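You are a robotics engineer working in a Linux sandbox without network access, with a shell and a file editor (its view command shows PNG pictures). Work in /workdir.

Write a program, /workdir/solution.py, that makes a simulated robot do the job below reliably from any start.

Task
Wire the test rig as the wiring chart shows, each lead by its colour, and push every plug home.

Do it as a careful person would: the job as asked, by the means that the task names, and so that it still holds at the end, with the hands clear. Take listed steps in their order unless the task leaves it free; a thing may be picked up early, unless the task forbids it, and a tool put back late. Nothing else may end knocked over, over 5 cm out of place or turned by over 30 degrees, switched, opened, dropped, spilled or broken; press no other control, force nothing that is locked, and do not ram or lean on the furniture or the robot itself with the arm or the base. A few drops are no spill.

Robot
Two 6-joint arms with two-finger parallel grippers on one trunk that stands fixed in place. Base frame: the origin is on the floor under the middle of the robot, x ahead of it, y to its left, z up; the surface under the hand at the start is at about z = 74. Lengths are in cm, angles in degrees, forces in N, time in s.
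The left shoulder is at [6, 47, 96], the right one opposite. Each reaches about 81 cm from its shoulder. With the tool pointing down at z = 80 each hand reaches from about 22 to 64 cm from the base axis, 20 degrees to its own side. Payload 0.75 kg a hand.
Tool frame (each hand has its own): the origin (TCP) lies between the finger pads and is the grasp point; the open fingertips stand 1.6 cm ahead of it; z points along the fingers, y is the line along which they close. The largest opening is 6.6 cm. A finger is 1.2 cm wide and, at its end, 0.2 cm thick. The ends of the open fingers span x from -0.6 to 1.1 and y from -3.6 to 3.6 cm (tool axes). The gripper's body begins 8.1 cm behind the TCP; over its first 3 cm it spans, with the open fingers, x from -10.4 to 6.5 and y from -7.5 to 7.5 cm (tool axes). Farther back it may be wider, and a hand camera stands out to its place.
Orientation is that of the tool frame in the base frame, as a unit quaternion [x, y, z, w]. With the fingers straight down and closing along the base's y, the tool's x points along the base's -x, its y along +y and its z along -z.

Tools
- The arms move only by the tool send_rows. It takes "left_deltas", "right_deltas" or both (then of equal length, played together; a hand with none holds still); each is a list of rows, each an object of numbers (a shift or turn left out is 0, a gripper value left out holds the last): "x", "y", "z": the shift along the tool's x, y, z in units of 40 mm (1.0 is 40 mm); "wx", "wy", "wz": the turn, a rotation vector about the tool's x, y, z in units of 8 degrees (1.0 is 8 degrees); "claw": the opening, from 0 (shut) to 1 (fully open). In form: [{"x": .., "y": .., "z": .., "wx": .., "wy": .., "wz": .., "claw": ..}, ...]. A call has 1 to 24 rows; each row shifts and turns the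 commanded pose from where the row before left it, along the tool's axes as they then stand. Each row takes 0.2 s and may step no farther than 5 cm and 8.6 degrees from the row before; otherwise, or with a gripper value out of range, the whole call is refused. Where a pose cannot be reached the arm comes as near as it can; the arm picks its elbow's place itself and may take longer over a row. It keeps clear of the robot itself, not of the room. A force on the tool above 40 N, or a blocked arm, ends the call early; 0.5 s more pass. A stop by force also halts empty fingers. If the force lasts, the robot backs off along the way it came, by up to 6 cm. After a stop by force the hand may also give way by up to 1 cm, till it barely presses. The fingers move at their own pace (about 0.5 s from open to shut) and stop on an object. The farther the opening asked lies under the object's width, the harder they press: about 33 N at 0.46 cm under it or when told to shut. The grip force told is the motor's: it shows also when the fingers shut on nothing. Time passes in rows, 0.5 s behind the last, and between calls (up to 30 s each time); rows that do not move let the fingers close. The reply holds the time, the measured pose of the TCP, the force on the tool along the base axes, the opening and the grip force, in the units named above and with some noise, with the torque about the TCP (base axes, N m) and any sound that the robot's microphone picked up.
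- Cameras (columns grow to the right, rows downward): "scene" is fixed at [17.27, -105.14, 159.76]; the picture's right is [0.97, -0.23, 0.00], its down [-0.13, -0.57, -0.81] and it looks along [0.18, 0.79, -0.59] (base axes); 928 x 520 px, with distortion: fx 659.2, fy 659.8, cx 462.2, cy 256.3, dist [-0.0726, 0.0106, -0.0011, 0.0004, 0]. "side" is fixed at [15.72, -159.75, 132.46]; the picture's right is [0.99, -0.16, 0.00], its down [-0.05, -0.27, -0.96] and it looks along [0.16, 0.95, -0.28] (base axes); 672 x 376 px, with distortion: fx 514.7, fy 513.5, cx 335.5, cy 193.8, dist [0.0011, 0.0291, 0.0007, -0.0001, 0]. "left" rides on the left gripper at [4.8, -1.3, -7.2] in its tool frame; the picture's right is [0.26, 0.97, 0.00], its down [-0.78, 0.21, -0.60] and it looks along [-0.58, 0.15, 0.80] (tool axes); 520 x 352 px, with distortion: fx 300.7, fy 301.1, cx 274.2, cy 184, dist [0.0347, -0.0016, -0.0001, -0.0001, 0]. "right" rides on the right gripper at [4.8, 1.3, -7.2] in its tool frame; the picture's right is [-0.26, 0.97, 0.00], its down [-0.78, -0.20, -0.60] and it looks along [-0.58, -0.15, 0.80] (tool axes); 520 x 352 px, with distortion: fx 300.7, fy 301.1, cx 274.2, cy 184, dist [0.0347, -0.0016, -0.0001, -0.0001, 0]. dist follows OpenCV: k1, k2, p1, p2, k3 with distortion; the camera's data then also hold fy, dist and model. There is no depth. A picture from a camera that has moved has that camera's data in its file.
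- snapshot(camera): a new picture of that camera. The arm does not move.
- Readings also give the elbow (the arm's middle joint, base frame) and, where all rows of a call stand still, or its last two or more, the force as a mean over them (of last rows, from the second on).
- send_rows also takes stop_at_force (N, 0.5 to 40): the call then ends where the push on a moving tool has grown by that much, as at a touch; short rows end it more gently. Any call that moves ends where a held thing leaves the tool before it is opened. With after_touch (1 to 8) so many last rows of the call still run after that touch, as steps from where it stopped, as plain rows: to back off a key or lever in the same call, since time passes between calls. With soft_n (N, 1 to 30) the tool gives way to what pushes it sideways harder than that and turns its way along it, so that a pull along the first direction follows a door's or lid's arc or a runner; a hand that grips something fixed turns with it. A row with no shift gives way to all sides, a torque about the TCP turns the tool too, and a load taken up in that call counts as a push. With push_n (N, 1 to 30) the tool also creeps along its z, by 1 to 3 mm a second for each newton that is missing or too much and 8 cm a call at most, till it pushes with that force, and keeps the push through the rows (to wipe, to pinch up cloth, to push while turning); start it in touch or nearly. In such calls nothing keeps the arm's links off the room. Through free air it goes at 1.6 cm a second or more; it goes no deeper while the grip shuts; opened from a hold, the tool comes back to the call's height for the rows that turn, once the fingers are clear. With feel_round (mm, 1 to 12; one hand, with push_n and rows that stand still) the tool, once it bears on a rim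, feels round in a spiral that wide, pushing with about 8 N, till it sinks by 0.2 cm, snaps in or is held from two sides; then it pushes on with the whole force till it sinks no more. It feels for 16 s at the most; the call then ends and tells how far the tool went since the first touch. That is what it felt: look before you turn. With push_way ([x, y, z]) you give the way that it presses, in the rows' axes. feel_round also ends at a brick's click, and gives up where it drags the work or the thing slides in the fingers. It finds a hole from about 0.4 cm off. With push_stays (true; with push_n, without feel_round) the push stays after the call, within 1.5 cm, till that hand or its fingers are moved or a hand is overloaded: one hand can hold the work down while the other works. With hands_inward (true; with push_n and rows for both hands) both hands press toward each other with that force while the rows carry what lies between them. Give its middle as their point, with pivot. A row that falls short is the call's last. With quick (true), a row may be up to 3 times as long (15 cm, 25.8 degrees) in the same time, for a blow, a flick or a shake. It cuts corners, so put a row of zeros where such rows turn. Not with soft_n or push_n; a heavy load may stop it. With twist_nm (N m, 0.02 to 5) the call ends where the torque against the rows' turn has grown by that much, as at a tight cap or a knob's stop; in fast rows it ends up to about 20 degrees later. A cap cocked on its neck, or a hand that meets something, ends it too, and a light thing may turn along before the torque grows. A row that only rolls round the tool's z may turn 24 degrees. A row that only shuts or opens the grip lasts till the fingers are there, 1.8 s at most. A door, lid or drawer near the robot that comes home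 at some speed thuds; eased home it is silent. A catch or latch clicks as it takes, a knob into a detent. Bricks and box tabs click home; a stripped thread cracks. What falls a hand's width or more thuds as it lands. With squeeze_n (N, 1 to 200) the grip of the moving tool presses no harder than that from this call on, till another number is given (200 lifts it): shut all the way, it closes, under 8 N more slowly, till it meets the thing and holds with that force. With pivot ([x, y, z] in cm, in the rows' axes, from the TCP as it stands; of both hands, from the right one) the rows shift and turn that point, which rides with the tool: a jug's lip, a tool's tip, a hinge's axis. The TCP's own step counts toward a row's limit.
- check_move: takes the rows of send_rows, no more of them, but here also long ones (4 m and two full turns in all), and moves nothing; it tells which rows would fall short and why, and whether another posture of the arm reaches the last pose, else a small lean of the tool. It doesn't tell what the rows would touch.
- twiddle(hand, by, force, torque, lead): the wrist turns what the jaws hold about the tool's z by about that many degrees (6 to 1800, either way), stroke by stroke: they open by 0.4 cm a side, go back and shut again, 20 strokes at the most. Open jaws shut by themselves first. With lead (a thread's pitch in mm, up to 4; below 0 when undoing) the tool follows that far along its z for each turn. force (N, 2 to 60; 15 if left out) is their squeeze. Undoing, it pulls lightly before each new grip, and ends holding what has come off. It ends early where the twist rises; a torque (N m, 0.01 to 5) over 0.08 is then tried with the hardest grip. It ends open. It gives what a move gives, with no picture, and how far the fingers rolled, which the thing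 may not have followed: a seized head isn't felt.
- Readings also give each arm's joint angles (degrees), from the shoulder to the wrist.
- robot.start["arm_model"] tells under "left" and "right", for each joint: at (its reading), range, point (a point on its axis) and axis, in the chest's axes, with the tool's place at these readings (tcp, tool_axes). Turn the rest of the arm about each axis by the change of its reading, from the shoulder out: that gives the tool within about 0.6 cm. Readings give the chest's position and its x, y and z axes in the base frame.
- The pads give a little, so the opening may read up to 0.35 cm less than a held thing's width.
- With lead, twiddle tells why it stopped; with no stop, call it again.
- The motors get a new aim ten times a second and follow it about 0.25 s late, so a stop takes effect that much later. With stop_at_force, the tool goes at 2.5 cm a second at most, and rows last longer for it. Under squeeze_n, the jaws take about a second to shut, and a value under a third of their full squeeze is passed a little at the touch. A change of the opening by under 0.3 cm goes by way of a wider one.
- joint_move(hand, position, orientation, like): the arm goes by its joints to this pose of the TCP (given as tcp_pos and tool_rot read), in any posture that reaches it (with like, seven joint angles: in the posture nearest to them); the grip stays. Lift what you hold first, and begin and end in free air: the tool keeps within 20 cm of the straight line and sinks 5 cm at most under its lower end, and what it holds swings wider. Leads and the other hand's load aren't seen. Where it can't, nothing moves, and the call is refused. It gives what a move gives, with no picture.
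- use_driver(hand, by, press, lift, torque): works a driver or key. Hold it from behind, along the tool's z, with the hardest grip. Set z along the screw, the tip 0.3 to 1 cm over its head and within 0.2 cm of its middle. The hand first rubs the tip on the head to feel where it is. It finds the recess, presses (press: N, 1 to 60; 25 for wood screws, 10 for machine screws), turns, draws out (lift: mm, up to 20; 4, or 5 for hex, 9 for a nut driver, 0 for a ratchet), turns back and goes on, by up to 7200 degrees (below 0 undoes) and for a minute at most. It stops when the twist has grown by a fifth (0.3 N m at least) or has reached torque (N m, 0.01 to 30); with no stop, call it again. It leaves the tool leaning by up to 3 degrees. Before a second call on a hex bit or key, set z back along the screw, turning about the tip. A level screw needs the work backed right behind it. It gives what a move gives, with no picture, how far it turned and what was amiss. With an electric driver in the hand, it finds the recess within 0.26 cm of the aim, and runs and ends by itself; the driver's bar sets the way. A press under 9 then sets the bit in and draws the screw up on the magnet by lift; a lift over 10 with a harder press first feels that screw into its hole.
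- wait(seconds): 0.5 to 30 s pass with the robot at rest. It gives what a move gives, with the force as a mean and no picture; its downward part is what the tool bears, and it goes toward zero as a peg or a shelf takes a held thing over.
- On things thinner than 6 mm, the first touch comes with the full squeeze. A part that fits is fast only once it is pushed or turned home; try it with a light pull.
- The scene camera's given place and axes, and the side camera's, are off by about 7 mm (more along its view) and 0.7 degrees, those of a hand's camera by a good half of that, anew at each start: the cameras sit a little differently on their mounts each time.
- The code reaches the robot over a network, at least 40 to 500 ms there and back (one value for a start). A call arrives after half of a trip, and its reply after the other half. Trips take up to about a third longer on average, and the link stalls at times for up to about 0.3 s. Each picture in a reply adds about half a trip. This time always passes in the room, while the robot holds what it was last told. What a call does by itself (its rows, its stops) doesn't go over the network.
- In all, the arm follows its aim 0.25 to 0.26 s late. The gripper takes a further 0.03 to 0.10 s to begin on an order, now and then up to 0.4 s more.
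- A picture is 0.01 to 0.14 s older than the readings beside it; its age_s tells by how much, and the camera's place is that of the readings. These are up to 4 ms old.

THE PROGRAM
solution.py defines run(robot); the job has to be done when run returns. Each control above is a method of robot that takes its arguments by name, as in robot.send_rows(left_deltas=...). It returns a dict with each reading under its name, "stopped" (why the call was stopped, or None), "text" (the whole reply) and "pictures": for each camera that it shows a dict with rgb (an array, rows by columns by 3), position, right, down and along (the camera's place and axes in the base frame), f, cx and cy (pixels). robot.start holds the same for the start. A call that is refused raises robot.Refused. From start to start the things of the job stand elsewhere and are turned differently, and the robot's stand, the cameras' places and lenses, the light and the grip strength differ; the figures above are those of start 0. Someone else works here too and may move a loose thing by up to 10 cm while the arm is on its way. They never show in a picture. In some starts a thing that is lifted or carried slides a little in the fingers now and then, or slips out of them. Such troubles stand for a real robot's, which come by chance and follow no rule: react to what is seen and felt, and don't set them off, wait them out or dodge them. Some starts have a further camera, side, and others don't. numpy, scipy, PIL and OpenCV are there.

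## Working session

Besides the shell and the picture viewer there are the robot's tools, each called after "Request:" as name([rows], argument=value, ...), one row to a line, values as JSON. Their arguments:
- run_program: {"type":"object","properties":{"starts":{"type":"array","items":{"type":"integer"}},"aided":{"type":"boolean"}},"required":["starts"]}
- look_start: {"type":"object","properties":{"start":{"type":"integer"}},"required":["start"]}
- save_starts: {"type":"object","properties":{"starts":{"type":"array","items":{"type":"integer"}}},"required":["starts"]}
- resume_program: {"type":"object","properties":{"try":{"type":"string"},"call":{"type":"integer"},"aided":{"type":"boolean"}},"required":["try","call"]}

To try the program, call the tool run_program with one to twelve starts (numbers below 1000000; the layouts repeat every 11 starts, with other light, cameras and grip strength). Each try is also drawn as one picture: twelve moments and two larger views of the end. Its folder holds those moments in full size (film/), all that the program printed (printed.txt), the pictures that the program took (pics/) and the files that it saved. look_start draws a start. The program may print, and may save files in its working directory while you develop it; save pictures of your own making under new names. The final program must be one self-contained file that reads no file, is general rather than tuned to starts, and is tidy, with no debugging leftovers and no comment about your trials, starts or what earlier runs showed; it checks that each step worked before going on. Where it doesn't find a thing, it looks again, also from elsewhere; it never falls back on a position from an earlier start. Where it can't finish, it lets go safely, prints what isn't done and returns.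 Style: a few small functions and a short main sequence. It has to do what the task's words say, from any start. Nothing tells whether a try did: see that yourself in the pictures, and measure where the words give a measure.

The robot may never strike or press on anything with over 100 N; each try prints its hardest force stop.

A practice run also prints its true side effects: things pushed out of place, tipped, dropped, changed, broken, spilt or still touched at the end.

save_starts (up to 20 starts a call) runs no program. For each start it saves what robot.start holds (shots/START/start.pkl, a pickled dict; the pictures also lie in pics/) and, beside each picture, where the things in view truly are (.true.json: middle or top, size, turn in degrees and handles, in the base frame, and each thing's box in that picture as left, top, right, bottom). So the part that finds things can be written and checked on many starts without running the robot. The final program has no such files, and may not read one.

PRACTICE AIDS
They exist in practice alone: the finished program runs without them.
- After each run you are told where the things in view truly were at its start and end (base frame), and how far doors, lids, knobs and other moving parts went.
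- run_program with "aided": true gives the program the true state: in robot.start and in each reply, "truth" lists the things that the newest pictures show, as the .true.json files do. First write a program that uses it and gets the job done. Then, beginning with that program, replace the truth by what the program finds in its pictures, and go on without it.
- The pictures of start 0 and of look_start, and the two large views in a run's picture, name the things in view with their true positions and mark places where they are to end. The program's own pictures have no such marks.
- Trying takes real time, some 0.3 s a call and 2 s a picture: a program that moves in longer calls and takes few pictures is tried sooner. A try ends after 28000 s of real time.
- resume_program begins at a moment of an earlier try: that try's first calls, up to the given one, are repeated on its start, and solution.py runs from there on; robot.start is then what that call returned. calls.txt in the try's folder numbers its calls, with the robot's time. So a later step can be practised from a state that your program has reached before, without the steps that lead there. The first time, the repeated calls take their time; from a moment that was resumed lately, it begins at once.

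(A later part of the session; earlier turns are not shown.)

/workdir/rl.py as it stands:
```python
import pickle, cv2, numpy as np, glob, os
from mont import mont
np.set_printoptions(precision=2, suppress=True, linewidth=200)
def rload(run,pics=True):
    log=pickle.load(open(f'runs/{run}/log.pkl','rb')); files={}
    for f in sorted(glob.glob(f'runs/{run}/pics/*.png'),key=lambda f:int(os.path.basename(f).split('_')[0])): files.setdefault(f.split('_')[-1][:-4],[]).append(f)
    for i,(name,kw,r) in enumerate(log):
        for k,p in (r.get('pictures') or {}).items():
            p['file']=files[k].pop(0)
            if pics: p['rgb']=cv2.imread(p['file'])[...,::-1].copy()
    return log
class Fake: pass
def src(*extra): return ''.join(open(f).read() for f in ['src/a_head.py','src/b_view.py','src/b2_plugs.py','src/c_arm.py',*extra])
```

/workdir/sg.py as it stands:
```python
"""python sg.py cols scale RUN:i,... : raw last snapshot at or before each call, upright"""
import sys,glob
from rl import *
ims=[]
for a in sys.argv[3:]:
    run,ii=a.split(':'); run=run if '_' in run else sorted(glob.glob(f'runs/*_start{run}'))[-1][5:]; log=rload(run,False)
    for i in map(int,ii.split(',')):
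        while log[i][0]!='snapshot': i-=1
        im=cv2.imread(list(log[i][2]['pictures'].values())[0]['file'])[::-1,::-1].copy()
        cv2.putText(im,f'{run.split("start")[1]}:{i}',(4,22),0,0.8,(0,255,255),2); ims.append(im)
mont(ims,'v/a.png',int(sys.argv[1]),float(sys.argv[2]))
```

```bash
cd /workdir && cat src/e_lie.py src/e_plan.py
```

```text
# ---------------------------------------------------------------- how the leads lie

# Places on the table for a plug, the best first; the point about which its cable swings, and how far it may get from that.
Goal = namedtuple("Goal", "places pivot slack")
Crossing = namedtuple("Crossing", "index other on_top")
STRETCH = 33.0


def course(job, colour):
    """The line of a lead on the table, from its left loose plug's nose to its right one's."""
    halves = [np.array([carry(plug.pose, (along, 0, 0))[:2] for along in np.arange(1.7, -2, -0.5)]
                       + [frame[:2, 3] for _, frame, _ in trace_cable(job, plug)]) for plug in job.loose(colour)]
    return np.concatenate([halves[0], *(half[::-1] for half in halves[1:])])


def meetings(first, second):
    """The pairs of indices at which two lines cross, leaving out the second one's long gaps."""
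    def area(one, other):
        return one[..., 0] * other[..., 1] - one[..., 1] * other[..., 0]

    steps, others, apart = np.diff(first, axis=0)[:, None], np.diff(second, axis=0), second[:-1] - first[:-1, None]
    shares = np.array([area(apart, others), area(apart, steps)]) / (area(steps, others) + 1e-12)
    return np.argwhere(((shares >= 0) & (shares < 1)).all(0) & (np.linalg.norm(others, axis=1) < 6))


def unbroken(job, colour, line, index):
    """How surely a lead shows without a gap where its line passes this point (0 to 1)."""
    way = unit(line[min(index + 3, len(line) - 1)] - line[max(index - 2, 0)])
    patch = line[index] + grid(np.arange(-1.2, 1.65, 0.1), np.linspace(-0.7, 0.7, 15)) @ (way, (-way[1], way[0]))
    reached = np.ones(15, np.float32)
    for row in on_map(job.table[COLOURS.index(colour)], patch).reshape(-1, 15):
        reached = np.minimum(row, cv2.dilate(reached, np.ones(3, np.uint8)).ravel())
    return reached.max()


def crossings(job, lines):
    """For each lead, where it passes over or under another one, in order along its line."""
    found = {colour: [] for colour in lines}
    for first, second in combinations(lines, 2):
        for here, there in meetings(lines[first], lines[second]):
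            lead = unbroken(job, first, lines[first], here) - unbroken(job, second, lines[second], there)
            if abs(lead) > 0.3:
                found[first].append(Crossing(here, second, lead > 0))
                found[second].append(Crossing(there, first, lead < 0))
    return {colour: sorted(passes) for colour, passes in found.items()}


def clutter(job, plug, places):
    """How much of other leads there is around each of these places for a plug."""
    shown, itself = job.table.copy(), [plug.pose @ shift(along) for along in np.arange(-2, 2.6, 0.5)]
    for frame in itself + [frame for _, frame, _ in trace_cable(job, plug)]:
        shown[COLOURS.index(plug.colour), np.linalg.norm(CELLS[..., :2] - frame[:2, 3], axis=2) < 1.0] = 0
    around = np.r_[grid(np.arange(-2.5, 3.1, 0.5), np.arange(-2.25, 2.3, 0.5), [0]), grid(np.arange(-6, -2.9, 0.5), (-0.5, 0.5), [0])]
    return on_map(cv2.blur(shown.max(0), (3, 3)), around @ places[:, :3, :3].transpose(0, 2, 1) + places[:, None, :3, 3]).mean(1)


def shadowing(spots, sockets):
    """The harm that plugs in these sockets do to a loose one that lies close before them (0 to 1)."""
    lanes = [np.interp(abs(spots[..., 1] - socket.y), (2.2, 4.2), (1, 0)) for socket in sockets]
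    return np.interp(spots[..., 0], (-14, -7), (0, 1)) * np.max([0 * spots[..., 0], *lanes], axis=0)


def fold(job, plug, line, passes, lines):
    """The cost and the goal for taking the end of a woven lead off its partner, swung about where it first lies under."""
    under = [each for each in passes if not each.on_top]
    partners = {each.other for each in under}
    freed = under and partners & {each.other for each in passes if each.index < under[0].index}
    if not freed:
        return np.inf, None
    pivot, rest = line[under[0].index], {**lines, plug.colour: line[under[0].index:]}
    length = np.linalg.norm(np.diff(line[3:under[0].index + 1], axis=0), axis=1).sum()
    places = np.array([shift(*pivot) @ turn("z", yaw) @ shift(share * length) for yaw, share in grid(np.arange(-60, 61, 2), (0.9, 1, 1.1))])
    weights = {**dict.fromkeys(lines, 0.7), plug.colour: 4, **dict.fromkeys(partners, 10)}
    costs = np.array([0.01 * abs(heading(place)) + sum(
        weights[colour] * len(meetings(np.array([line[under[0].index - 2], carry(place, (2, 0, 0))[:2]]), other))
        for colour, other in rest.items()) for place in places])
    costs += 20 * clutter(job, plug, places) + 2.4 * shadowing(places[:, :2, 3], job.done)
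    costs += 99 * ((places[:, 0, 3] > -4) | (abs(places[:, 1, 3]) > 51))
    left = sum(each.on_top and each.other in freed for each in passes if each.index > under[0].index)
    best = [places[index] for index in np.argsort(costs)[:8] if costs[index] < costs.min() + 1]
    return costs.min() + 1.5 * left + 0.05 * length + 3 * job.setbacks[plug.colour, "folded"], Goal(best, shift(*pivot), 0.85 * length)


def unweaving(job, lines, passes):
    """The plugs that can be laid so as to part two leads that are hooked into each other, the best first."""
    ways = []
    for colour, line in lines.items():
        backwards = [each._replace(index=len(line) - 2 - each.index) for each in passes[colour][::-1]]
        for plug, its_line, its_passes in zip(job.loose(colour), (line, line[::-1]), (passes[colour], backwards)):
            ways.append((*fold(job, plug, its_line, its_passes, lines), plug))
    note("folds", " ".join("%s(%.0f,%.0f)>(%.0f,%.0f,%.0f) %.1f" % (p.colour[:2], *p.pose[:2, 3], *g.places[0][:2, 3], heading(g.places[0]), c) for c, g, p in ways if g), quiet=not any(g for c, g, p in ways))
    return [(plug, goal) for cost, goal, plug in sorted(ways, key=lambda way: way[0]) if cost < 8]


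# ---------------------------------------------------------------- the order of work

# Where a lead's left and right plug lie, in y alone.
Lie = namedtuple("Lie", "colour left right")
ROOM = 5.5


def nearness(gap):
    return min(max((ROOM - gap) / 3, 0), 1)


def middle(lie):
    return (lie.left + lie.right) / 2


def between(y, first, second):
    return (y - first) * (y - second) < 0


def relayed(divide, start, end, leeway):
    """Whether a plug has to change hands between these places in y, since its way crosses the divide of their reach."""
    return between(divide, start, end) and abs(start - divide) > 4 and abs(end - divide) > leeway


def tug(span):
    """The harm in taking a lead's plug this far from its loose twin, which gets dragged along."""
    return 0.5 * max(span - STRETCH, 0)


class Outlook:
    """A rough model of the table that finds an order of wiring and laying aside in which no plug gets buried.

    Costs count in moves of one plug. A state is the set of the loose leads' lies.
    """

    def __init__(self, job, lines, passes):
        self.job, self.divide = job, np.mean([arm.shoulder[1] for arm in job.arms])
        self.loops = {colour: Lie(colour, *(socket.y for socket in job.sockets(colour))) for colour in set(job.wiring.values())}
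        self.start = frozenset(Lie(colour, *(job.loose(colour)[end].pose[1, 3] for end in (0, -1))) for colour in lines)
        self.spread = {colour: (line[:, 1].max(), line[:, 1].min()) for colour, line in lines.items()}
        self.covers = Counter((colour, each.other) for colour in passes for each in passes[colour] if each.on_top)
        self.passing, self.conflict, self.fetching, self.promise = map(cache, (self.passing, self.conflict, self.fetching, self.promise))

    def relays(self, starts, ends, leeway):
        return 1.5 * sum(relayed(self.divide, start, end, leeway) for start, end in zip(starts, ends))

    def passing(self, lie, target, other):
        """The harm that a lead does to another loose one by being taken to this y, from under it or over it."""
        left, right = self.spread[lie.colour]
        covers = 2 * (other.left > right - 1 and other.right < left + 1)
        covers = (self.covers[other.colour, lie.colour] if other in self.start else covers) * (lie in self.start)
        across = any(between(y, end, target) for y in other[1:] for end in lie[1:])
        return 1.5 + 4.5 * (across or covers % 2) if covers else 0.5 * across

    def conflict(self, lie, other):
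        """The harm that wiring a lead does to another that is still loose."""
        loop = self.loops[lie.colour]
        burial = sum(nearness(max(y - loop.left, loop.right - y)) for y in other[1:])
        return 4 * burial + self.passing(lie, middle(loop), other)

    def fetching(self, lie):
        """The cost of wiring a lead from afar, where one plug may drag the other or the two change sides."""
        loop = self.loops[lie.colour]
        straight, crossed = max(lie.left - loop.right, loop.left - lie.right), max(lie.left - loop.left, loop.right - lie.right)
        return 0.02 * straight + min(tug(straight) + self.relays(lie[1:], loop[1:], 7),
                                     0.8 + tug(crossed) + self.relays(lie[1:], loop[:0:-1], 7))

    def shifts(self, lie, others, wired):
        """The clear places that a lead can be laid in, each with the cost of that."""
        edges = {y for each in (*others, *self.loops.values()) for y in each[1:]}
        lefts, rights = {round(y - ROOM) for y in edges} | {51}, {round(y + ROOM) for y in edges} | {-55}
        pairs = ({(y, y - ROOM) for y in lefts} | {(y + ROOM, y) for y in rights}
                 | {(y, lie.right) for y in lefts} | {(lie.left, y) for y in rights})
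        for left, right in pairs:
            if not (left < 52 and right > -56 and 4 < left - right < 9) or max(abs(left - lie.left), abs(right - lie.right)) < 2:
                continue
            cost = sum(3 * nearness(max(right - other.left, other.right - left)) for other in (*others, *wired))
            if cost < 1.5:
                new, ways = Lie(lie.colour, left, right), (abs(left - lie.left), abs(right - lie.right))
                cost += sum(1 + 0.02 * way for way in ways if way) + self.relays(lie[1:], new[1:], 4)
                cost += tug(max(left - lie.right, lie.left - right))
                cost += sum(self.passing(lie, middle(new), other) for other in others)
                cost += sum(0.5 * between(middle(loop), middle(lie), middle(new)) for loop in wired)
                yield cost + 0.7 * self.job.setbacks[lie.colour, "moved"], new

    def steps(self, state):
        """What can be done next: its cost, the lead, and its new lie unless it gets wired."""
        loose = {lie.colour for lie in state}
        wired = [loop for colour, loop in self.loops.items()
                 if self.job.anchors(colour) or colour in self.spread.keys() - loose]
        for lie in state:
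            others, own = state - {lie}, middle(self.loops[lie.colour])
            cost = sum(0.5 * between(middle(loop), middle(lie), own) for loop in wired)
            yield cost + self.fetching(lie) + sum(self.conflict(lie, other) for other in others), lie, None
            if lie.left > lie.right and lie in self.start:
                yield from ((cost, lie, new) for cost, new in self.shifts(lie, others, wired))

    def promise(self, state):
        """A guess at the cost that is still to come."""
        return (sum(map(self.fetching, state))
                + sum(min(self.conflict(one, other), self.conflict(other, one), 4) for one, other in combinations(state, 2)))

    def first_step(self, reluctance):
        """The lead to go on with and its new lie, by a beam search; beginning with some leads costs extra."""
        beam, best = [(0, self.start, ())], (np.inf, ())
        while beam:
            reached = [(spent + cost + (0 if history else reluctance[lie.colour]), state - {lie} | {new} - {None}, (*history, (lie, new)))
                       for spent, state, history in beam for cost, lie, new in self.steps(state)]
            best = min([best] + [each[::2] for each in reached if not each[1]], key=lambda each: each[0])
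            unlike = {}
            for each in sorted(reached, key=lambda each: each[0] + self.promise(each[1])):
                if each[0] < best[0] and len(unlike) < 120:
                    unlike.setdefault(frozenset((lie.colour, lie in self.start or middle(lie) // 5) for lie in each[1]), each)
            beam = unlike.values()
        note("order", best[0], " ".join(a.colour[:2] + ("(%.0f/%.0f>%.0f/%.0f)" % (*a[1:], *b[1:]) if b else "") for a, b in best[1]))
        self.best = best
        return best[1][0]

# ---------------------------------------------------------------- planning

# A clean grip takes no other cable along; a direct one takes the plug right into its socket.
# A plan with a goal only lays the plug there, out of another lead's way.
Plan = namedtuple("Plan", "cost plug socket foot arm grip clean direct goal errand", defaults=[None])
# The moves that remain to lay a lead aside, each an end and its y, and how many more tries that is worth.
Errand = namedtuple("Errand", "colour moves patience")


def bound_for(socket, goal):
    return goal.places[0][1, 3] if goal else socket.y


def hooking(job, plug, strands, target):
    """The harm in taking a plug to this y over the cables of these sockets, when its own cable lies under them."""
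    left, right = job.sockets(plug.colour)
    beyond = [abs(target - strand.y) for strand in strands if between(strand.y, plug.pose[1, 3], target)]
    return 0.1 * max(beyond, default=0) * (1 + (left.y - right.y) / 15)


def rate_hold(job, plug, views, foot, along):
    """The cost of gripping a lead at this place, and whether that would take no other cable along."""
    cage = grid(along + np.array([-1.2, -0.3, 0.6]), np.array([-0.5, 0, 0.5]) * (thickness(plug.kind, along) + SPARE), [0])
    cost = job.setbacks[plug.colour, round(along / 3)] + 3 * blocked(job, plug, foot, along)
    cost += 6 * overhung(job.done, carry(foot, cage))
    crowds = crowding(job, plug, foot, along, views)
    crowd, fixed = crowds.sum(), sum(each for each, colour in zip(crowds, COLOURS) if job.anchors(colour))
    cost += 6 * crowd / (crowd + 5) if along < -BODY / 2 else min(0.3 * crowd, 0.6 + 0.04 * crowd) + np.interp(fixed, (3, 12), (0, 1))
    return cost, crowd < 2.5 + 2 * job.setbacks[plug.colour]


def holds_to_try(job, plug, views, target):
    """Places to grip a plug or its cable, each with its cost and whether it is clean, the cheapest first."""
    trail, anchors = trace_cable(job, plug), job.anchors(plug.colour)
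    places = [(extra, footing(plug), along) for along, extra in ((-0.4, 0), (-0.8, 0.3), (0.1, 0.3), (0.5, 0.7))]
    places += [(2.4 + 0.06 * length, frame @ shift(length), -length) for length, frame, _ in trail[2:-3] if length < 17
               and all(10 < distance(shift(z=lift_height(-length)) @ frame, anchor) < CABLE_LENGTH - length for anchor in anchors)]
    holds = []
    for extra, foot, along in places:
        covers = {cover for length, _, cover in trail if length > -along} - {None}
        extra += sum(hooking(job, plug, set(job.sockets(cover)) & job.done, target) for cover in covers)
        cost, clean = rate_hold(job, plug, views, foot, along)
        holds.append((cost + extra, along, foot, clean))
    return sorted(holds, key=lambda hold: hold[0])


def plan_for(job, plug, views, socket, goal):
    """The best way to get a plug to its socket, or out of the way to a goal on the table; None if there is none."""
    best = None
    for cost, along, foot, clean in holds_to_try(job, plug, views, bound_for(socket, goal)):
        if best and cost > best.cost:
            break
        by_body, direct = along > -BODY / 2, None
        if clean and by_body:
            direct = any_grip(job, foot, plug.kind, along, goal.places) if goal else direct_grip(job, foot, socket, along)
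        way = direct or any_grip(job, foot, plug.kind, along)
        cost += 0.8 * (by_body and not direct)
        if way and (not best or cost < best.cost):
            best = Plan(cost, plug, socket, foot, *way, clean, bool(direct), goal)
    return best


def plan_wiring(job, colour):
    """The plan for the plug of a lead that should go in first: it neither passes over its twin, nor drags or covers it."""
    divide, plans = np.mean([arm.shoulder[1] for arm in job.arms]), []

    def harm(plug, socket):
        y = plug.pose[1, 3]
        cost = 0.01 * abs(socket.y - y) + relayed(divide, y, socket.y, 7)
        for twin, last in zip((each.pose for each in job.loose(colour) if each is not plug), set(job.sockets(colour)) - {socket}):
            cost += 4 * between(twin[1, 3], y, socket.y) + 2.4 * shadowing(twin[:2, 3], [socket]) + tug(abs(twin[1, 3] - socket.y))
            cost += 0.8 * ((y - twin[1, 3]) * (socket.y - last.y) < 0) + 1.5 * relayed(divide, twin[1, 3], last.y, 7)
        return cost

    for plug in job.loose(colour):
        plans.append(plan_for(job, plug, [plug.view], min(job.open_sockets(colour), key=lambda socket: harm(plug, socket)), None))
    return min(filter(None, plans), key=lambda plan: harm(plan.plug, plan.socket) + 0.6 * plan.cost, default=None)


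def plan_laying(job, plug, goal):
    return plan_for(job, plug, [plug.view], job.open_sockets(plug.colour)[0], goal)


def errand_for(lie, new):
    """The moves that lay a lead anew, the leading plug's first."""
    moves = [(end, y) for end, (y, old) in enumerate(zip(new[1:], lie[1:])) if abs(y - old) > 1]
    return Errand(lie.colour, moves if middle(new) > middle(lie) else moves[::-1], 6)


def plan_errand(job, errand):
    ends, (end, y) = job.loose(errand.colour), errand.moves[0]
    if len(ends) < 2:
        return None
    x, yaw = grid((-7, -10, -13), (0, -25, 25)).T
    places = np.array([shift(back, y) @ turn("z", angle) for back, angle in zip(x, yaw)])
    costs = 25 * clutter(job, ends[end], places) - 0.1 * x + 0.03 * abs(yaw) + 2.4 * shadowing(places[:, :2, 3], job.done)
    plan = plan_laying(job, ends[end], Goal(list(places[costs.argsort()]), ends[1 - end].pose, STRETCH))
    return plan and plan._replace(errand=errand)


def plans(job):
    """What to go on with, the best first: leads are unwoven and laid aside, so that wiring one buries no other."""
    if job.errand:
        yield plan_errand(job, job.errand)
    lines = {colour: course(job, colour) for colour in COLOURS if job.loose(colour)}
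    passes = crossings(job, lines)
    note("over", " ".join("%s>%s@%.0f,%.0f" % (c[:2], e.other[:2], *lines[c][e.index]) for c in passes for e in passes[c] if e.on_top))
    if not job.under_way():
        folds = (plan_laying(job, plug, goal) for plug, goal in unweaving(job, lines, passes))
        yield from (plan for plan in folds if plan and plan.direct)
    outlook = Outlook(job, lines, passes)
    reluctance = {colour: job.setbacks[colour] - 1.5 * len(job.anchors(colour)) - 0.5 * (colour == job.focus) for colour in lines}
    for _ in lines:
        lie, new = outlook.first_step(reluctance)
        yield plan_errand(job, errand_for(lie, new)) if new else plan_wiring(job, lie.colour)
        reluctance[lie.colour] += 100
    yield from (plan_wiring(job, colour) for colour in lines)


def best_plan(job):
    plan = next(filter(None, plans(job)), None)
    job.focus = plan and plan.plug.colour
    return plan


def tipped_pose(job, plan, place, roll):
    """The tool's pose that tips a held plug so far over at this place, or None if the arm can't."""
    axis = shift(z=MAKES[plan.plug.kind].height / 2)
    tool = grasp_pose(place @ axis @ turn("x", roll) @ np.linalg.inv(axis), plan.grip, 1.1)
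    return tool if fits(job, plan.arm, tool, plan.arm.opening + 1.4, twist=105) else None


def free_place(job, plan, start, reach, roll):
    """A clear place within reach of start to lay a held lead's plug down, if possible one that leads on to its socket."""
    plug, grip = plan.plug, plan.grip
    yaws = [yaw for yaw in range(-60, 61, 20) if abs(yaw - heading(start)) < 100]
    yaws += [heading(start) - np.sign(heading(start)) * turned for turned in (0, 45, 90)]
    x, y, yaw = grid(np.arange(-21, -5.9, 1.5), np.arange(-48, 52, 1.5), yaws).T
    places = np.array([shift(*spot[:2]) @ turn("z", spot[2]) for spot in zip(x, y, yaw)])
    held, tail = (((np.linalg.inv(start) @ places @ shift(along))[:, :2, 3] - (along, 0)) for along in (grip.along, grip.along - 10))
    moved = np.linalg.norm(held, axis=1)
    costs = 25 * clutter(job, plug, places) + 0.07 * moved + 0.3 * np.maximum(3 - moved, 0) + 0.025 * abs(y - bound_for(plan.socket, plan.goal))
    costs += 0.03 * np.linalg.norm(tail, axis=1) + 0.08 * np.maximum(-tail[:, 0], 0) + 0.003 * abs(yaw)
    costs += 2.4 * shadowing(places[:, :2, 3], job.done)
    best = (np.inf, start)
    for index in [index for index in np.argsort(costs) if moved[index] < reach][:1500]:
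        place, cost = places[index], costs[index]
        if cost > best[0]:
            break
        lifted = shift(z=lift_height(grip.along)) @ place @ shift(grip.along)
        if (all(distance(lifted, anchor) < CABLE_LENGTH - 5 + grip.along for anchor in job.anchors(plug.colour))
                and (not roll or tipped_pose(job, plan, place, roll) is not None) and can_grasp(job, plan.arm, place, plug.kind, grip)):
            onward = all(any_grip(job, foot, plug.kind, -0.4, plan.goal.places) if plan.goal else direct_grip(job, foot, plan.socket, -0.4)
                         for foot in (shift(1.5, side) @ place for side in (-2, 2)))
            best = min(best, (cost + 0.25 * reach * (not onward), place), key=lambda each: each[0])
    return best[1]
```

```bash
cd /workdir && cat src/f_work.py
```

```text
# ---------------------------------------------------------------- handling the plugs

def aimed(target, yaw, tilt, ahead):
    """The tool's pose that has a target at this place in the tool's frame."""
    return tool_pose(target, yaw, tilt) @ shift(*-np.array(ahead))


def look_down(job, arm, place, aside=0.0):
    """Looks at a plug's place and its cable from as steeply above as the arm can."""
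    target = carry(place, (-3.5, 0, 0))
    outward = np.degrees(np.arctan2(*(target - arm.shoulder)[1::-1]))
    stances = [aimed(target, yaw + aside, tilt, ahead) for tilt in (-10, 0, 10, 20, 30, 40)
               for ahead in ((-6, 0, 17), (-5, 0, 13)) for yaw in (0, outward)]
    job.go(arm, next((stance for stance in stances if arm.margin(stance) > 3), stances[-1]))
    job.fresh.append(job.look(arm))


def survey_plan(job, plan):
    """Looks from above until the best plan rests on a fresh and steep view; gives that plan, or None."""
    for _ in range(4):
        if not plan or (plan.plug.view in job.fresh and shows_well(plan.plug.view, plan.plug.pose[:3, 3])):
            return plan
        plug = plan.plug
        look_down(job, nearer_first(job, plug.pose[1, 3] + 5 * plan.arm.sign)[0], plug.pose, 20 * np.sin(7 * job.setbacks[plug.colour]))
        if not any(other.view is job.fresh[-1] and distance(other.pose, plug.pose) < 2.2 for other in job.loose(plug.colour)):
            job.forget(plug)
            job.setbacks[plug.colour] += 0.15
        plan = best_plan(job)
    return None


def cable_near(view, colour, foot, along):
    """The place to grip a cable that was expected here, as a view from right over it shows it; or None."""
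    aside, yaw = grid(np.arange(-1.2, 1.25, 0.1), np.arange(-30, 31, 5)).T
    feet = np.array([foot @ shift(along, y) @ turn("z", angle) @ shift(-along) for y, angle in zip(aside, yaw)])
    lines = grid((-0.12, 0.12, -0.5, 0.5), along + np.linspace(-1.4, 1.4, 9), [0.3])[:, [1, 0, 2]]
    shown = colours_in(view, np.array([carry(each, lines) for each in feet]))[COLOURS.index(colour)].reshape(len(feet), 2, -1).mean(2)
    score = shown @ (1, -0.5) - 0.1 * abs(aside) - 0.002 * abs(yaw)
    return feet[score.argmax()] if score.max() > 0.35 else None


def look_close(job, plan):
    """Looks at a plug or its cable from where it will be gripped; gives the plan that follows, or None."""
    plug, grip = plan.plug, plan.grip
    target = carry(plan.foot, (grip.along, 0, 0.3)) if on_cable(grip) else plug.pose[:3, 3]
    stance = pose(grasp_pose(plan.foot, grip)[:3, :3], target) @ shift(1, 0, -7.4)
    job.go(plan.arm, shift(z=max(5.6 - stance[2, 3], 0)) @ stance)
    _, view = job.glance(plan.arm)
    found = cable_near(view, plug.colour, plan.foot, grip.along) if on_cable(grip) else plug_in_depth(view, plug)
    if found is None:
        job.fresh.clear()
        plan = None
    elif on_cable(grip):
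        note("cable", step_between(plan.foot @ shift(grip.along), found @ shift(grip.along)) * (57, 57, 57, 1, 1, 1), rate_hold(job, plug, [view], found, grip.along))
        as_thought = rate_hold(job, plug, [view], found, grip.along)[1] or not plan.clean
        plan = plan._replace(foot=found) if as_thought and can_grasp(job, plan.arm, found, plug.kind, grip) else None
    else:
        job.forget(plug)
        job.plugs.append(plug._replace(pose=found))
        plan = plan_for(job, job.plugs[-1], [plug.view, view], plan.socket, plan.goal)
        if plan and on_cable(plan.grip):
            return look_close(job, plan)
    if not plan:
        note("doubt", plug.colour, grip)
        job.setbacks.update({plug.colour: 0.15, (plug.colour, round(grip.along / 3)): 0.8})
    return plan


def descend(job, plan):
    """Brings the half-open fingers down on both sides of a plug or its cable."""
    arm, tool = plan.arm, grasp_pose(plan.foot, plan.grip)
    job.go(arm, shift(z=HOVER) @ tool, thickness(plan.plug.kind, plan.grip.along) + SPARE)
    job.disturb()
    for above in (2.4, 1.0, 0.0):
        arm.move(shift(z=above) @ tool, pace=0.8 if above else 0.4)
    for _ in range(3):
        short = arm.tool[2, 3] - tool[2, 3]
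        if short < 0.22 or arm.force[2] > 7:
            break
        arm.move(tool, pace=0.4)
    note("down", arm.tool[:3, 3] - tool[:3, 3], arm.force)
    if short > 0.5:
        raise Mishap("a finger came down on something")
    if arm.force[2] > 9:
        arm.move(shift(z=0.08) @ arm.tool)


def pick(job, plan):
    """Grips a plug or its cable and draws it out from under other cables; gives the plug's pose in the tool's frame."""
    arm, plug, grip, foot = plan.arm, plan.plug, plan.grip, plan.foot
    width = thickness(plug.kind, grip.along)
    descend(job, plan)
    hold = usual_hold(plug.kind, grip)
    hold[[0, 2], 3] = np.linalg.solve(arm.tool, plug.pose)[[0, 2], 3]
    arm.grip(0)
    while on_cable(grip) and arm.opening < 0.12 and foot[2, 3] < 1.5:
        foot = shift(z=1) @ foot
        arm.move(grasp_pose(foot, grip), claw=width + SPARE, pace=0.4)
        arm.grip(0)
    note("grip", arm.opening, width, arm.force, foot[2, 3])
    if arm.opening < 0.12:
        raise Mishap("the fingers shut on nothing")
    if on_cable(grip) and arm.opening > width + 0.2:
        raise Mishap("the fingers caught more than the cable")
    job.shifted(plug.colour, bound_for(plan.socket, plan.goal))
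    job.forget(plug)
    back = grasp_pose(foot @ shift(-pull_back(min(grip.along, -2.5))), grip, 0.8)
    if (on_cable(grip) or nose_covered(job, plug)) and fits(job, arm, back, arm.opening):
        note("back")
        arm.move(grasp_pose(foot, grip, 0.3), back, pace=1.0)
    return hold


def holds_plug(arm, kind):
    return -0.23 < arm.opening - MAKES[kind].width < 0.05


def on_its_side(arm, kind):
    make = MAKES[kind]
    return make.width != make.height and not holds_plug(arm, kind) and arm.opening > make.height - 0.3


def check_hold(job, arm, plug, hold):
    """Looks how the plug sits between the fingers now."""
    camera = arm.tool_in_camera()
    view = job.glance(arm)[0].without(camera, finger_solids(arm.opening, [-arm.sign])[:1], 2)
    found = held_plug(view, plug, camera @ hold)
    change = step_between(camera @ hold, found)
    note("hold", np.degrees(change[:3]), change[3:], arm.opening)
    return np.linalg.solve(camera, found)


def workable_hold(job, arm, socket, hold):
    """The hold to aim by: a plug that the hand can't bring level goes in slightly tipped. None if it is too far off."""
    tip = shift(BODY / 2 + MAKES[socket.kind].nose)
    holds = (hold @ tip @ turn("y", pitch) @ np.linalg.inv(tip) for pitch in (0, 3, -3, 6, -6, 9, -9))
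    return next((each for each in holds if can_insert(job, arm, socket, each)), None)


def insert(arm, socket, hold, aside, above):
    """Leads a held plug's nose into a socket and pushes until it snaps home; tells whether it did.

    It comes in from above and from the side away from the shoulder, so that no joint has to reverse.
    """
    nose, outward, snaps = MAKES[socket.kind].nose, np.sign(socket.y - arm.shoulder[1]), arm.sounds["snap"]

    def at(depth, out=0.0, up=0.0):
        return shift(y=aside + out * outward) @ seated(socket, nose - depth, above + up) @ np.linalg.inv(hold)

    for depth, out, up in ((-1.7, 0.55, 0.6), (-1.1, 0.3, 0.4), (-0.6, 0.12, 0.25), (-0.25, 0, 0.15)):
        arm.move(at(depth, out, up), pace=1.2)
    log = [arm.tool[:3, 3] - at(-0.25, 0, 0.15)[:3, 3]]
    arm.move(at(0, 0, 0.12), at(0.25), pace=0.15, push=3)
    for force in (6, 8, 10, 13, 17, 20, 21, 23):
        depth = (arm.tool @ hold)[0, 3] + BODY / 2 + nose
        log += [force, (arm.tool @ hold @ shift(BODY / 2 + nose))[:3, 3] - (0, socket.y, SOCKET_Z)]
        if force > 6 and depth < 0.025 * force:
            break
        arm.move(at(min(depth + 0.45, nose + 0.15)), pace=0.2, push=force)
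        if arm.sounds["snap"] > snaps:
            arm.move(at(nose))
            note("IN", (aside, above), *log)
            return True
    note("MISS", (aside, above), *log)
    arm.move(at(-2.4), pace=0.8)
    return False


def swing(arm, end, pivot, slack):
    """Carries a plug as high and as far back as its cable allows, so that this peels off the table and comes down behind it."""
    def behind(tool):
        return shift(-np.clip((slack - distance(tool, pivot)) / 2, 3, np.clip(tool[0, 3] + 24, 3, 13))) @ tool

    def raised(tool, most):
        room = np.sqrt(max(slack ** 2 - np.sum((tool - pivot)[:2, 3] ** 2), 0))
        return shift(z=np.clip(room, min(TRAVEL_HEIGHT, slack / 2.5), most) - tool[2, 3]) @ tool

    line = straight_line(behind(arm.tool), behind(end), 4)
    lifted = raised(shift(min(-6.5 - arm.tool[0, 3], 0)) @ arm.tool, TRAVEL_HEIGHT)
    arm.move(lifted, *map(raised, line, np.minimum(np.linspace(14, 38, len(line) + 1)[1:], 22)), end, pace=3.3)


def plug_in(job, plan, hold):
    """Brings a held plug to its socket and tries around the hole until it goes in; tells whether it did."""
    arm, socket, colour = plan.arm, plan.socket, plan.plug.colour
    waiting = seated(socket, MAKES[socket.kind].nose + 3.0, 2.5)
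    backdrop = -8 * np.sign(socket.y) if LOOKALIKES.get(colour) == socket.face else 0
    height, twins = TRAVEL_HEIGHT, job.anchors(colour) + [twin.pose for twin in job.loose(colour)]
    if twins and abs(socket.y - plan.foot[1, 3]) > 10:
        swing(arm, shift(y=backdrop) @ waiting @ np.linalg.inv(hold), twins[0], STRETCH - 3 * len(job.anchors(colour)))
    for tries in (((0, 0), (0, 0.15)), ((-0.2, 0), (0.2, 0)), ((0, -0.2), (0, 0.35)), ((-0.35, 0.1), (0.35, 0.1))):
        if not holds_plug(arm, socket.kind):
            return False
        arm.travel(shift(y=backdrop) @ waiting @ np.linalg.inv(hold), height)
        hold, height = check_hold(job, arm, plan.plug, hold), 0
        aim = workable_hold(job, arm, socket, hold)
        if aim is None or not holds_plug(arm, socket.kind):
            return False
        if backdrop:
            arm.move(waiting @ np.linalg.inv(aim))
            job.glance(arm)
        if any(insert(arm, socket, aim, *offset) for offset in tries):
            return True
    return False


def let_go(arm):
    """Opens the fingers just enough and takes them out and away."""
    arm.grip(min(arm.opening + 1.4, FULL_OPENING))
    arm.move(arm.tool @ shift(z=-2.6), pace=1.5)
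    arm.move(shift(-2.0, 0, 2.8) @ arm.tool, pace=1.5, claw=FULL_OPENING)


def roll_for(job, plan):
    """How far to tip a plug that is held by the wrong faces; a twisted cable allows only one way, so the ways take turns."""
    arm, plug = plan.arm, plan.plug
    if on_cable(plan.grip) or not on_its_side(arm, plug.kind) or not (plan.clean or arm.opening < MAKES[plug.kind].width):
        return 0
    job.setbacks.update({(plug.colour, "rolled"): 1, (plug.colour, 0): 0.6})
    return 55 * (-1) ** job.setbacks[plug.colour, "rolled"]


def lay_down(job, plan):
    """Lays a held lead's plug at its goal or in a clear place, not far off if another cable may come along; gives that place."""
    arm, grip, goal, roll = plan.arm, plan.grip, plan.goal, roll_for(job, plan)
    held = arm.tool @ np.linalg.inv(grasp_pose(np.eye(4), grip))
    start, low = shift(*held[:2, 3]) @ turn("z", heading(held)), on_cable(grip) or held[2, 3] < 2
    sure = plan.clean and not on_cable(grip) and arm.opening < MAKES[plan.plug.kind].width + 0.05
    goals = goal.places if goal and plan.direct and sure else []
    place = next((place for place in goals if can_grasp(job, arm, place, plan.plug.kind, grip)), None)
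    if place is None:
        place = free_place(job, plan, start, 60 if sure or not low else 9, roll)
    note("lay", start[:2, 3], heading(start), place[:2, 3], heading(place))
    if on_cable(grip):
        height = lift_height(grip.along)
        arm.move(grasp_pose(start, grip, height), grasp_pose(place @ shift(-0.3 * grip.along), grip, height - 1), pace=1.5)
    elif goal and sure and (goals or distance(start, place) > 9):
        swing(arm, grasp_pose(place, grip, 2.5), goal.pivot, goal.slack)
    elif low and distance(start, place) < 9:
        arm.move(grasp_pose(start, grip, 1.0), grasp_pose(place, grip, 1.0), pace=1.2)
    else:
        arm.travel(grasp_pose(place, grip, 3))
    ways = [tipped_pose(job, plan, place, share * roll) for share in (1, 0.8, -1, -0.8) if roll]
    tipped = next((way for way in ways if way is not None), None)
    if tipped is None:
        arm.move(grasp_pose(place, grip, 0.7 if on_cable(grip) else 0.25), pace=1.2)
    else:
        note("ROLL", arm.opening, roll, [way is not None for way in ways])
        arm.move(shift(z=1) @ tipped, tipped, pace=1.2)
    let_go(arm)
    return place


def carry_out(job, plan):
    """Takes a plug to its socket or its goal, or else lays it down where the next try is easier."""
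    note("DO", plan.arm.side, plan.grip, plan.clean, plan.direct, plan.cost, plan.plug.colour, plan.plug.pose[:3, 3], heading(plan.plug.pose), dip(plan.plug.pose), plan.socket.y if plan.goal is None else ("CLEAR" if job.errand else "CLEAR FOLD", plan.goal.places[0][:2, 3]))
    colour, errand = plan.plug.colour, job.errand
    if plan.goal:
        job.setbacks[colour, "moved" if errand else "folded"] += 0.5 if errand else 1
    hold = pick(job, plan)
    if plan.direct and not plan.goal and plug_in(job, plan, hold):
        job.done.add(plan.socket)
        job.setbacks[colour] = job.setbacks[colour, 0] = 0
        let_go(plan.arm)
        job.look(plan.arm)
        return
    job.last_seen[colour] = place = lay_down(job, plan)
    if not plan.goal or abs(place[1, 3] - bound_for(plan.socket, plan.goal)) > 2:
        job.setbacks[colour, 0] *= 0.5 if on_cable(plan.grip) else 1
        job.setbacks.update({colour: 0.3 if plan.direct else 0.1, (colour, round(plan.grip.along / 3)): 0.4})
    elif errand:
        job.errand = errand._replace(moves=errand.moves[1:]) if errand.moves[1:] else None
    look_down(job, plan.arm, place)


def press_home(job, socket, gap):
    """Grips a plug that has worked loose in its socket and pushes it in again."""
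    job.done.discard(socket)
    ways = [(arm, usual_hold(socket.kind, Grip(-0.4, tilt, False))) for tilt in TILTS for arm in nearer_first(job, socket.y)]
    arm, hold = next((way for way in ways if can_insert(job, way[0], socket, way[1])), ways[-1])
    tool = seated(socket, gap) @ np.linalg.inv(hold)
    job.go(arm, shift(-1, 0, HOVER) @ tool, MAKES[socket.kind].width + SPARE)
    job.disturb()
    for above in (1.2, 0):
        arm.move(shift(z=above) @ tool, pace=0.8)
    arm.grip(0)
    note("PRESS", socket.name, gap, arm.opening)
    if arm.opening > 0.8:
        job.done.add(socket)
        for force, share in ((6, 0.5), (10, 1), (14, 1), (0, 1)):
            arm.move(shift(share * gap + 0.015 * force) @ tool, pace=0.3, push=force)
    let_go(arm)
    job.look(arm)


def recover(job):
    """Puts down whatever the hands hold and gets them clear."""
    for arm in set(job.arms) - job.parked:
        for step in (put_down, let_go, job.look):
            try:
                step(arm)
            except Mishap as mishap:
                print(f"Trouble with the {arm.side} hand: {mishap}")


def put_down(arm):
    tool = arm.tool
    if 0.12 < arm.opening < 2.4 and tool[2, 3] > 5.5 and arm.reply[arm.side + "_grip_force"] > 10:
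        back = shift(min(-9 - tool[0, 3], 0)) @ tool
        arm.move(back, shift(z=2.6 - tool[2, 3]) @ back, pace=1.5)


def carefully(job, step, *arguments):
    """Does one step; after a mishap the hands are emptied and clear. Tells whether it went without one."""
    try:
        step(job, *arguments)
        return True
    except Mishap as mishap:
        print("Trouble:", mishap)
        note("MISHAP", mishap)
        recover(job)
        return False


def attempt(job, plan):
    """Looks again at what a plan rests on, and gets on with one plug."""
    plan = survey_plan(job, plan)
    errand = plan and plan.errand
    job.errand = errand._replace(patience=errand.patience - 1) if errand and errand.patience else None
    plan = plan and look_close(job, plan)
    snaps = job.heard("snap")
    if plan and not carefully(job, carry_out, plan):
        job.setbacks.update({plan.plug.colour: 0.3, (plan.plug.colour, round(plan.grip.along / 3)): 1.2})
        if job.heard("snap") > snaps:
            job.done.add(plan.socket)


def wire_up(job):
    """Works through the plugs, looking for those that go missing, ever less choosily."""
    searches, missing = [(0, 0.42), (0, 0.42), (20, 0.35), (-20, 0.28), (10, 0.2)], len(job.unseen())
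    for step in range(90):
        if not job.open_sockets() or max(arm.reply["time_s"] for arm in job.arms) > TIME_LIMIT:
            return
        if job.plugs and len(job.unseen()) > missing:
            carefully(job, search)
        if not job.under_way():
            carefully(job, catch_up)
        plan = best_plan(job)
        while not plan and searches:
            turned, job.least_quality = searches.pop(0)
            job.plugs = []
            carefully(job, survey, posts(job), turned)
            plan = best_plan(job)
        if not plan:
            return
        missing, pops = len(job.unseen()), job.heard("pop")
        note("PLAN", step, plan.plug.colour, plan.socket.name, np.round(plan.plug.pose[:2, 3]), "t", round(max(a.reply["time_s"] for a in job.arms)), round(time.process_time()))
        if not carefully(job, attempt, plan):
            job.setbacks[plan.plug.colour] += 0.3
        if job.heard("pop") > pops:
            note("POP")
            inspect(job)


def measure_gap(job, socket):
    arm = nearer_first(job, socket.y + 0.1)[0]
    for aside, yaw in ((-2.2, 0), (0, 25), (0, -25)):
        if socket in job.done and socket not in job.gaps:
            job.go(arm, aimed((-1.5, socket.y + aside, SOCKET_Z), yaw, 14, (-4, 0, 10)))
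            job.look(arm)


def inspect(job):
    """Measures how each plug sits and presses home any that isn't seen to be so; tells whether all were."""
    for socket in SOCKETS:
        carefully(job, measure_gap, socket)
    gaps = {socket: job.gaps.get(socket, 0.25) for socket in SOCKETS if socket in job.done}
    note("gaps", np.array(list(gaps.values())))
    loose = [socket for socket, gap in gaps.items() if gap > (0.3 if job.setbacks[socket] else 0.16)]
    for socket in loose:
        job.setbacks[socket] += 1
        carefully(job, press_home, socket, gaps[socket])
    return not loose and not job.open_sockets()


def run(robot):
    job = Job(robot)
    try:
        for arm in job.arms:
            calibrate(job, arm)
        job.wiring = read_chart(job)
        for _ in range(4):
            wire_up(job)
            if inspect(job):
                break
    except Mishap as mishap:
        print("Stopped:", mishap)
    for arm in job.arms:
        carefully(job, Job.park, arm)
    for socket in SOCKETS:
        if socket not in job.done:
            print("Not wired:", socket.name)
```

```bash
cd /workdir && sed -n 280,310p src/b2_plugs.py; cat jl.py t30.py t29.py mk.sh; ls runs | tail -15; df -h . | tail -1
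```

```text
    A white plug's edges are faint against the table, so it takes more to overrule the first view.
    """
    sight = plug.view.pose[:3, 3] - plug.pose[:3, 3]
    flat = shift(*plug.pose[:3, 3]) @ turn("z", heading(plug.pose))
    faint = plug.colour == "white"
    best, raised = (0.4, plug.pose if faint and plug.quality > 0.45 else None), 0.6 if faint else 0.8
    for shape, weight in shapes(plug.kind):
        tint = Tint(view, plug.colour, shape)
        for height, pitch in [(0, 0), *grid(np.arange(0.4, 3.7, 0.5), (0, 20, -20))]:
            guess = np.linalg.solve(view.pose, shift(*sight * height / sight[2]) @ flat @ turn("y", pitch))
            fit = tint.fit(guess, spread((12, 10, 8), 0.25) if height else spread((4, 4, 6), (0.25, 0.25, 0.06)), 7)
            quality = weight * likelihood(tint, fit) * tint.solid(fit.pose) * (raised if height else 1)
            if quality > best[0] and abs(dip(view.pose @ fit.pose)) < 35:
                best = quality, view.pose @ fit.pose
    note("depth", best[0], best[1] is not None and step_between(flat, best[1]) * (57, 57, 57, 1, 1, 1))
    return best[1]


def held_plug(view, plug, expected):
    """The pose in the camera's axes of a plug between the fingers, which may have slid or tipped there."""
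    tint = Tint(view, plug.colour, plug.kind)
    best = (0.35, expected)
    for along, up, pitch in [(0, 0, 0), (0.5, 0, 0), (-0.5, 0, 0), (0, -0.4, 0), (0, 0, 15), (0, 0, -15)]:
        guess = expected @ shift(along, 0, up) @ turn("y", pitch)
        fit = tint.fit(guess, spread((1, 4, 1), (0.25, 0.04, 0.15)), 9)
        quality = fit.share * tint.solid(fit.pose) * (0.9 if along or up or pitch else 1)
        if quality > best[0]:
            best = quality, fit.pose
    note("held", best[0])
    return best[1]

from vl import *
for _m in ('d_job','e_lie','e_plan','f_work'): exec(compile(open(f'src/{_m}.py').read(),_m,'exec'))
import time,functools
@functools.lru_cache(60)
def gv(run,i): return getview(run,i)
@functools.lru_cache(4)
def startof(run):
    st=rload(run,False)[0][2]
    for p in st['pictures'].values(): p['rgb']=cv2.imread(p['file'])[...,::-1].copy()
    return st
def paint(job):
    for v in job.views[::-1]:
        s=shows_well(v,CELLS); job.table[:,s]=colours_in(v,CELLS[s])
def jobat(run,i):
    V=views(run); i=max(k for k in V if k<=i); d=V[i]
    r=Fake(); r.start=startof(run); job=Job(r); by={s.name:s for s in SOCKETS}
    job.wiring={by[n]:c for n,c in d['wiring'].items()}; job.done={by[n] for n in d['done']}; job.setbacks=Counter(d['setbacks'])
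    job.views=[gv(run,k) for k in d['views']]; paint(job); job.plugs=[Plug(c,k,p,q,gv(run,j)) for c,k,p,q,j in d['plugs']]
    for a,s in zip(job.arms,d['arms']): a.__dict__.update(s)
    job.parked={a for a in job.arms if a.side in d['parked']}; job.index=i
    return job

def mosaic(job,s=6,xr=(2,-32),yr=(52,-48)):
    ys,xs=np.meshgrid(np.arange(yr[0],yr[1],-1/s),np.arange(xr[0],xr[1],-1/s)); P=np.dstack([xs,ys,0.4+0*xs])
    im=np.zeros(P.shape,np.uint8); want=np.ones(xs.shape,bool)
    for v in job.views:
        m=want&shows_well(v,P); im[m]=sample(v.picture['rgb'],v.project(P[m]))[:,::-1]; want&=~m
    for v in job.views:
        m=want&v.sees(v.project(P)); im[m]=0.5*sample(v.picture['rgb'],v.project(P[m]))[:,::-1]; want&=~m
    px=lambda p:(int((yr[0]-p[1])*s),int((xr[0]-p[0])*s))
    for k in SOCKETS: cv2.circle(im,px((0.8,k.y)),5,BGR[job.wiring[k]],-1 if k in job.done else 1)
    return im,px
BGR=dict(red=(0,0,255),orange=(0,140,255),yellow=(0,255,255),green=(0,200,0),blue=(255,80,0),purple=(255,0,160),white=(255,255,255))
def first_plan(run):
    for l in open(f'runs/{run}/notes.txt'):
        t=l.split()
        if t[1]=='PLAN': return int(t[0])
"""python t30.py cols scale y0,y1 START:i,j : mosaic + layers + traces"""
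from jl import *
import sys,glob
cols=int(sys.argv[1]); s=int(sys.argv[2]); y0,y1=map(float,sys.argv[3].split(',')); ims=[]
for a in sys.argv[4:]:
    run,ii=a.split(':'); run=run if '_' in run else sorted(glob.glob(f'runs/*_start{run}'))[-1][5:]
    for i in map(int,ii.split(',')):
        job=jobat(run,i); im,px=mosaic(job,s,(2,-34),(y1,y0))
        ys,xs=np.meshgrid(np.arange(y1,y0,-1/s),np.arange(2,-34,-1/s)); L=job.colours_at(np.dstack([xs,ys]))
        lay=np.clip(np.einsum('cij,ck->ijk',L,np.array([BGR[c] for c in COLOURS],float)),0,255).astype(np.uint8).copy()
        lines={c:course(job,c) for c in COLOURS if job.loose(c)}; passes=crossings(job,lines)
        for c,l in lines.items():
            for p in l: cv2.circle(im,px(p),1,(0,0,0),-1)
            for e in passes[c]:
                if e.on_top: cv2.circle(im,px(l[e.index]),6,BGR[c],2)
        cv2.putText(im,f'{run.split("start")[1]}:{i}',(3,im.shape[0]-6),0,0.55,(0,255,255),2); ims+=[im,lay]
mont(ims,'v/a.png',cols,1)
from jl import *
import sys,jl
jl.note=lambda *a,quiet=False: quiet or print('   ',*['%.1f'%x if isinstance(x,float) else x for x in a])
for s in map(int,sys.argv[2:]):
    run=f'{sys.argv[1]}_start{s}'; job=jobat(run,first_plan(run)+1); t=time.time()
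    print(s%11); p=best_plan(job)
    print('    ->',p.plug.colour,p.plug.pose[:2,3].round(),p.arm.side,p.grip,p.direct,p.errand,p.goal and p.goal.places[0][:2,3].round(),'%.1f s'%(time.time()-t))
#!/bin/bash
cd /workdir; python build.py src/d_job.py src/e_lie.py src/e_plan.py src/f_work.py devnote.py devrec.py && python -m py_compile solution.py && python -m pyflakes solution.py 2>/dev/null | head
023_start40
023_start41
023_start42
023_start43
024_start44
024_start45
024_start46
024_start47
024_start48
024_start49
024_start50
024_start51
024_start52
024_start53
024_start54
/dev/vda        252G  5.1G   77G   7% /
```

```bash
cd /workdir && grep -E "over|folds|order|DO|lay|MISHAP|POP|ROLL" runs/024_start51/notes.txt | cut -c1-230 | head -40; python sg.py 2 1.5 51:51,52,83,84
```

```text
20 over 
49 over or>pu@-19,5 ye>wh@-24,-18 pu>or@-24,2 wh>ye@-15,-16
49 folds or(-10,11)>(-9,1,-4) 1.2 ye(-9,-25)>(20,-1,22) 101.1 pu(-3,-2)>(-5,-18,-58) 15.9 wh(-11,-14)>(-11,-21,-12) 1.0
52 over or>pu@-19,5 pu>or@-24,2
52 folds or(-10,11)>(-9,1,-4) 1.2 pu(-3,-2)>(-5,-18,-58) 15.0
55 over or>pu@-19,5 pu>or@-24,2
55 folds or(-10,11)>(-9,-0,-10) 2.4 pu(-3,-2)>(-5,-18,-58) 15.0
57 DO left (-0.40 16 False) True True 0.00 orange [-9.79 10.74  0.65] 31.29 -0.33 (CLEAR FOLD [-8.99 -0.34])
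62 lay [-9.87 10.9 ] 31.36 [-8.99 -0.34] -10.00
82 over ye>wh@-24,-19 pu>or@-24,2 wh>ye@-15,-16
82 folds ye(-9,-25)>(16,-9,12) 101.0 wh(-10,-14)>(-11,-21,-12) 1.0
84 over pu>or@-24,2
84 order 24.47 ye(-20/-25>-49/-54) pu(4/-2>-20/-26) or(16/-0>3/-2) bl re or wh pu gr ye
86 DO right (-0.40 16 False) True True 0.00 yellow [ -9.22 -25.21   0.61] -19.08 -0.38 (CLEAR [ -7.  -54.5])
91 lay [ -9.14 -25.02] -19.16 [ -7.  -54.5] 0.00
103 DO right (-0.40 16 False) True True 0.00 yellow [ -6.89 -20.37   0.61] 45.35 0.31 (CLEAR [ -7. -49.])
108 lay [ -6.94 -20.48] 45.64 [ -7. -49.] 0.00
126 over ye>gr@-23,-44 ye>wh@-23,-44 pu>or@-24,2 wh>ye@-20,-46
126 folds ye(-10,-51)>(-4,-23,56) 2.9 wh(-16,-47)>(-17,-50,-44) 4.1
126 order 30.49 wh(-17/-47>-26/-31) pu(4/-2>-14/-19) or(16/-0>-1/-6) ye(-49/-51>-49/-55) bl re or pu wh gr ye
128 over ye>gr@-22,-45 ye>wh@-24,-44 gr>wh@-23,-43 pu>or@-24,2 wh>ye@-19,-47
128 folds ye(-10,-51)>(-5,-22,60) 3.8 wh(-16,-47)>(-18,-50,-42) 3.7
128 order 35.49 wh(-17/-47>-26/-31) pu(4/-2>-14/-19) or(16/-0>-1/-6) ye(-49/-51>-49/-55) bl re or pu wh gr ye
130 DO right (-0.40 16 False) True True 0.00 white [-15.4  -17.42   0.89] 54.94 0.33 (CLEAR [ -7.  -25.5])
135 lay [-15.33 -17.5 ] 54.72 [ -7.  -25.5] 0.00
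144 DO right (-0.80 8 False) True True 0.90 white [-15.82 -46.9    0.6 ] -7.66 -0.10 (CLEAR [ -7. -31.])
151 lay [-19.03 -46.38] -7.88 [-10. -31.] 0.00
170 over ye>gr@-12,-45 ye>gr@-18,-39 ye>wh@-22,-35 ye>gr@-23,-42 ye>gr@-19,-46 pu>or@-24,2 wh>ye@-28,-36
170 folds ye(-11,-46)>(-8,-21,36) 11.7 wh(-10,-31)>(-5,-13,52) 12.2
170 order 27.13 pu(4/-2>-14/-19) or(16/-0>-1/-6) bl re or pu wh gr ye
170 PLAN 5 purple CONTROLLER socket 4 [-3. -2.] t 294 64
173 over ye>gr@-12,-45 ye>gr@-18,-39 ye>wh@-22,-35 ye>gr@-23,-42 ye>gr@-19,-46 pu>or@-24,1 wh>ye@-28,-36
173 folds ye(-11,-46)>(-5,-21,32) 11.7 wh(-10,-31)>(-4,-14,50) 12.2
173 order 26.63 pu(4/-2>-14/-19) or(16/-0>-1/-6) bl re or pu wh gr ye
175 DO left (-0.80 34 False) True True 0.30 purple [-2.98 -1.7   0.58] -1.19 -2.02 (CLEAR [ -7. -19.])
180 lay [-3.03 -2.03] -1.35 [-13. -19.] -25.00
187 PLAN 6 purple CONTROLLER socket 4 [-3.  4.] t 332 70
189 over ye>gr@-12,-45 ye>gr@-18,-39 ye>wh@-22,-35 ye>gr@-23,-42 ye>gr@-19,-46 pu>or@-12,0 wh>ye@-28,-36
189 order 28.25 pu or(16/-0>12/6) bl(29/23>23/18) re(42/36>52/46) or bl wh gr ye re
191 DO left (-0.40 21 False) True True 0.00 purple [-5.68  3.03  0.59] 26.18 -0.83 -4.40
```

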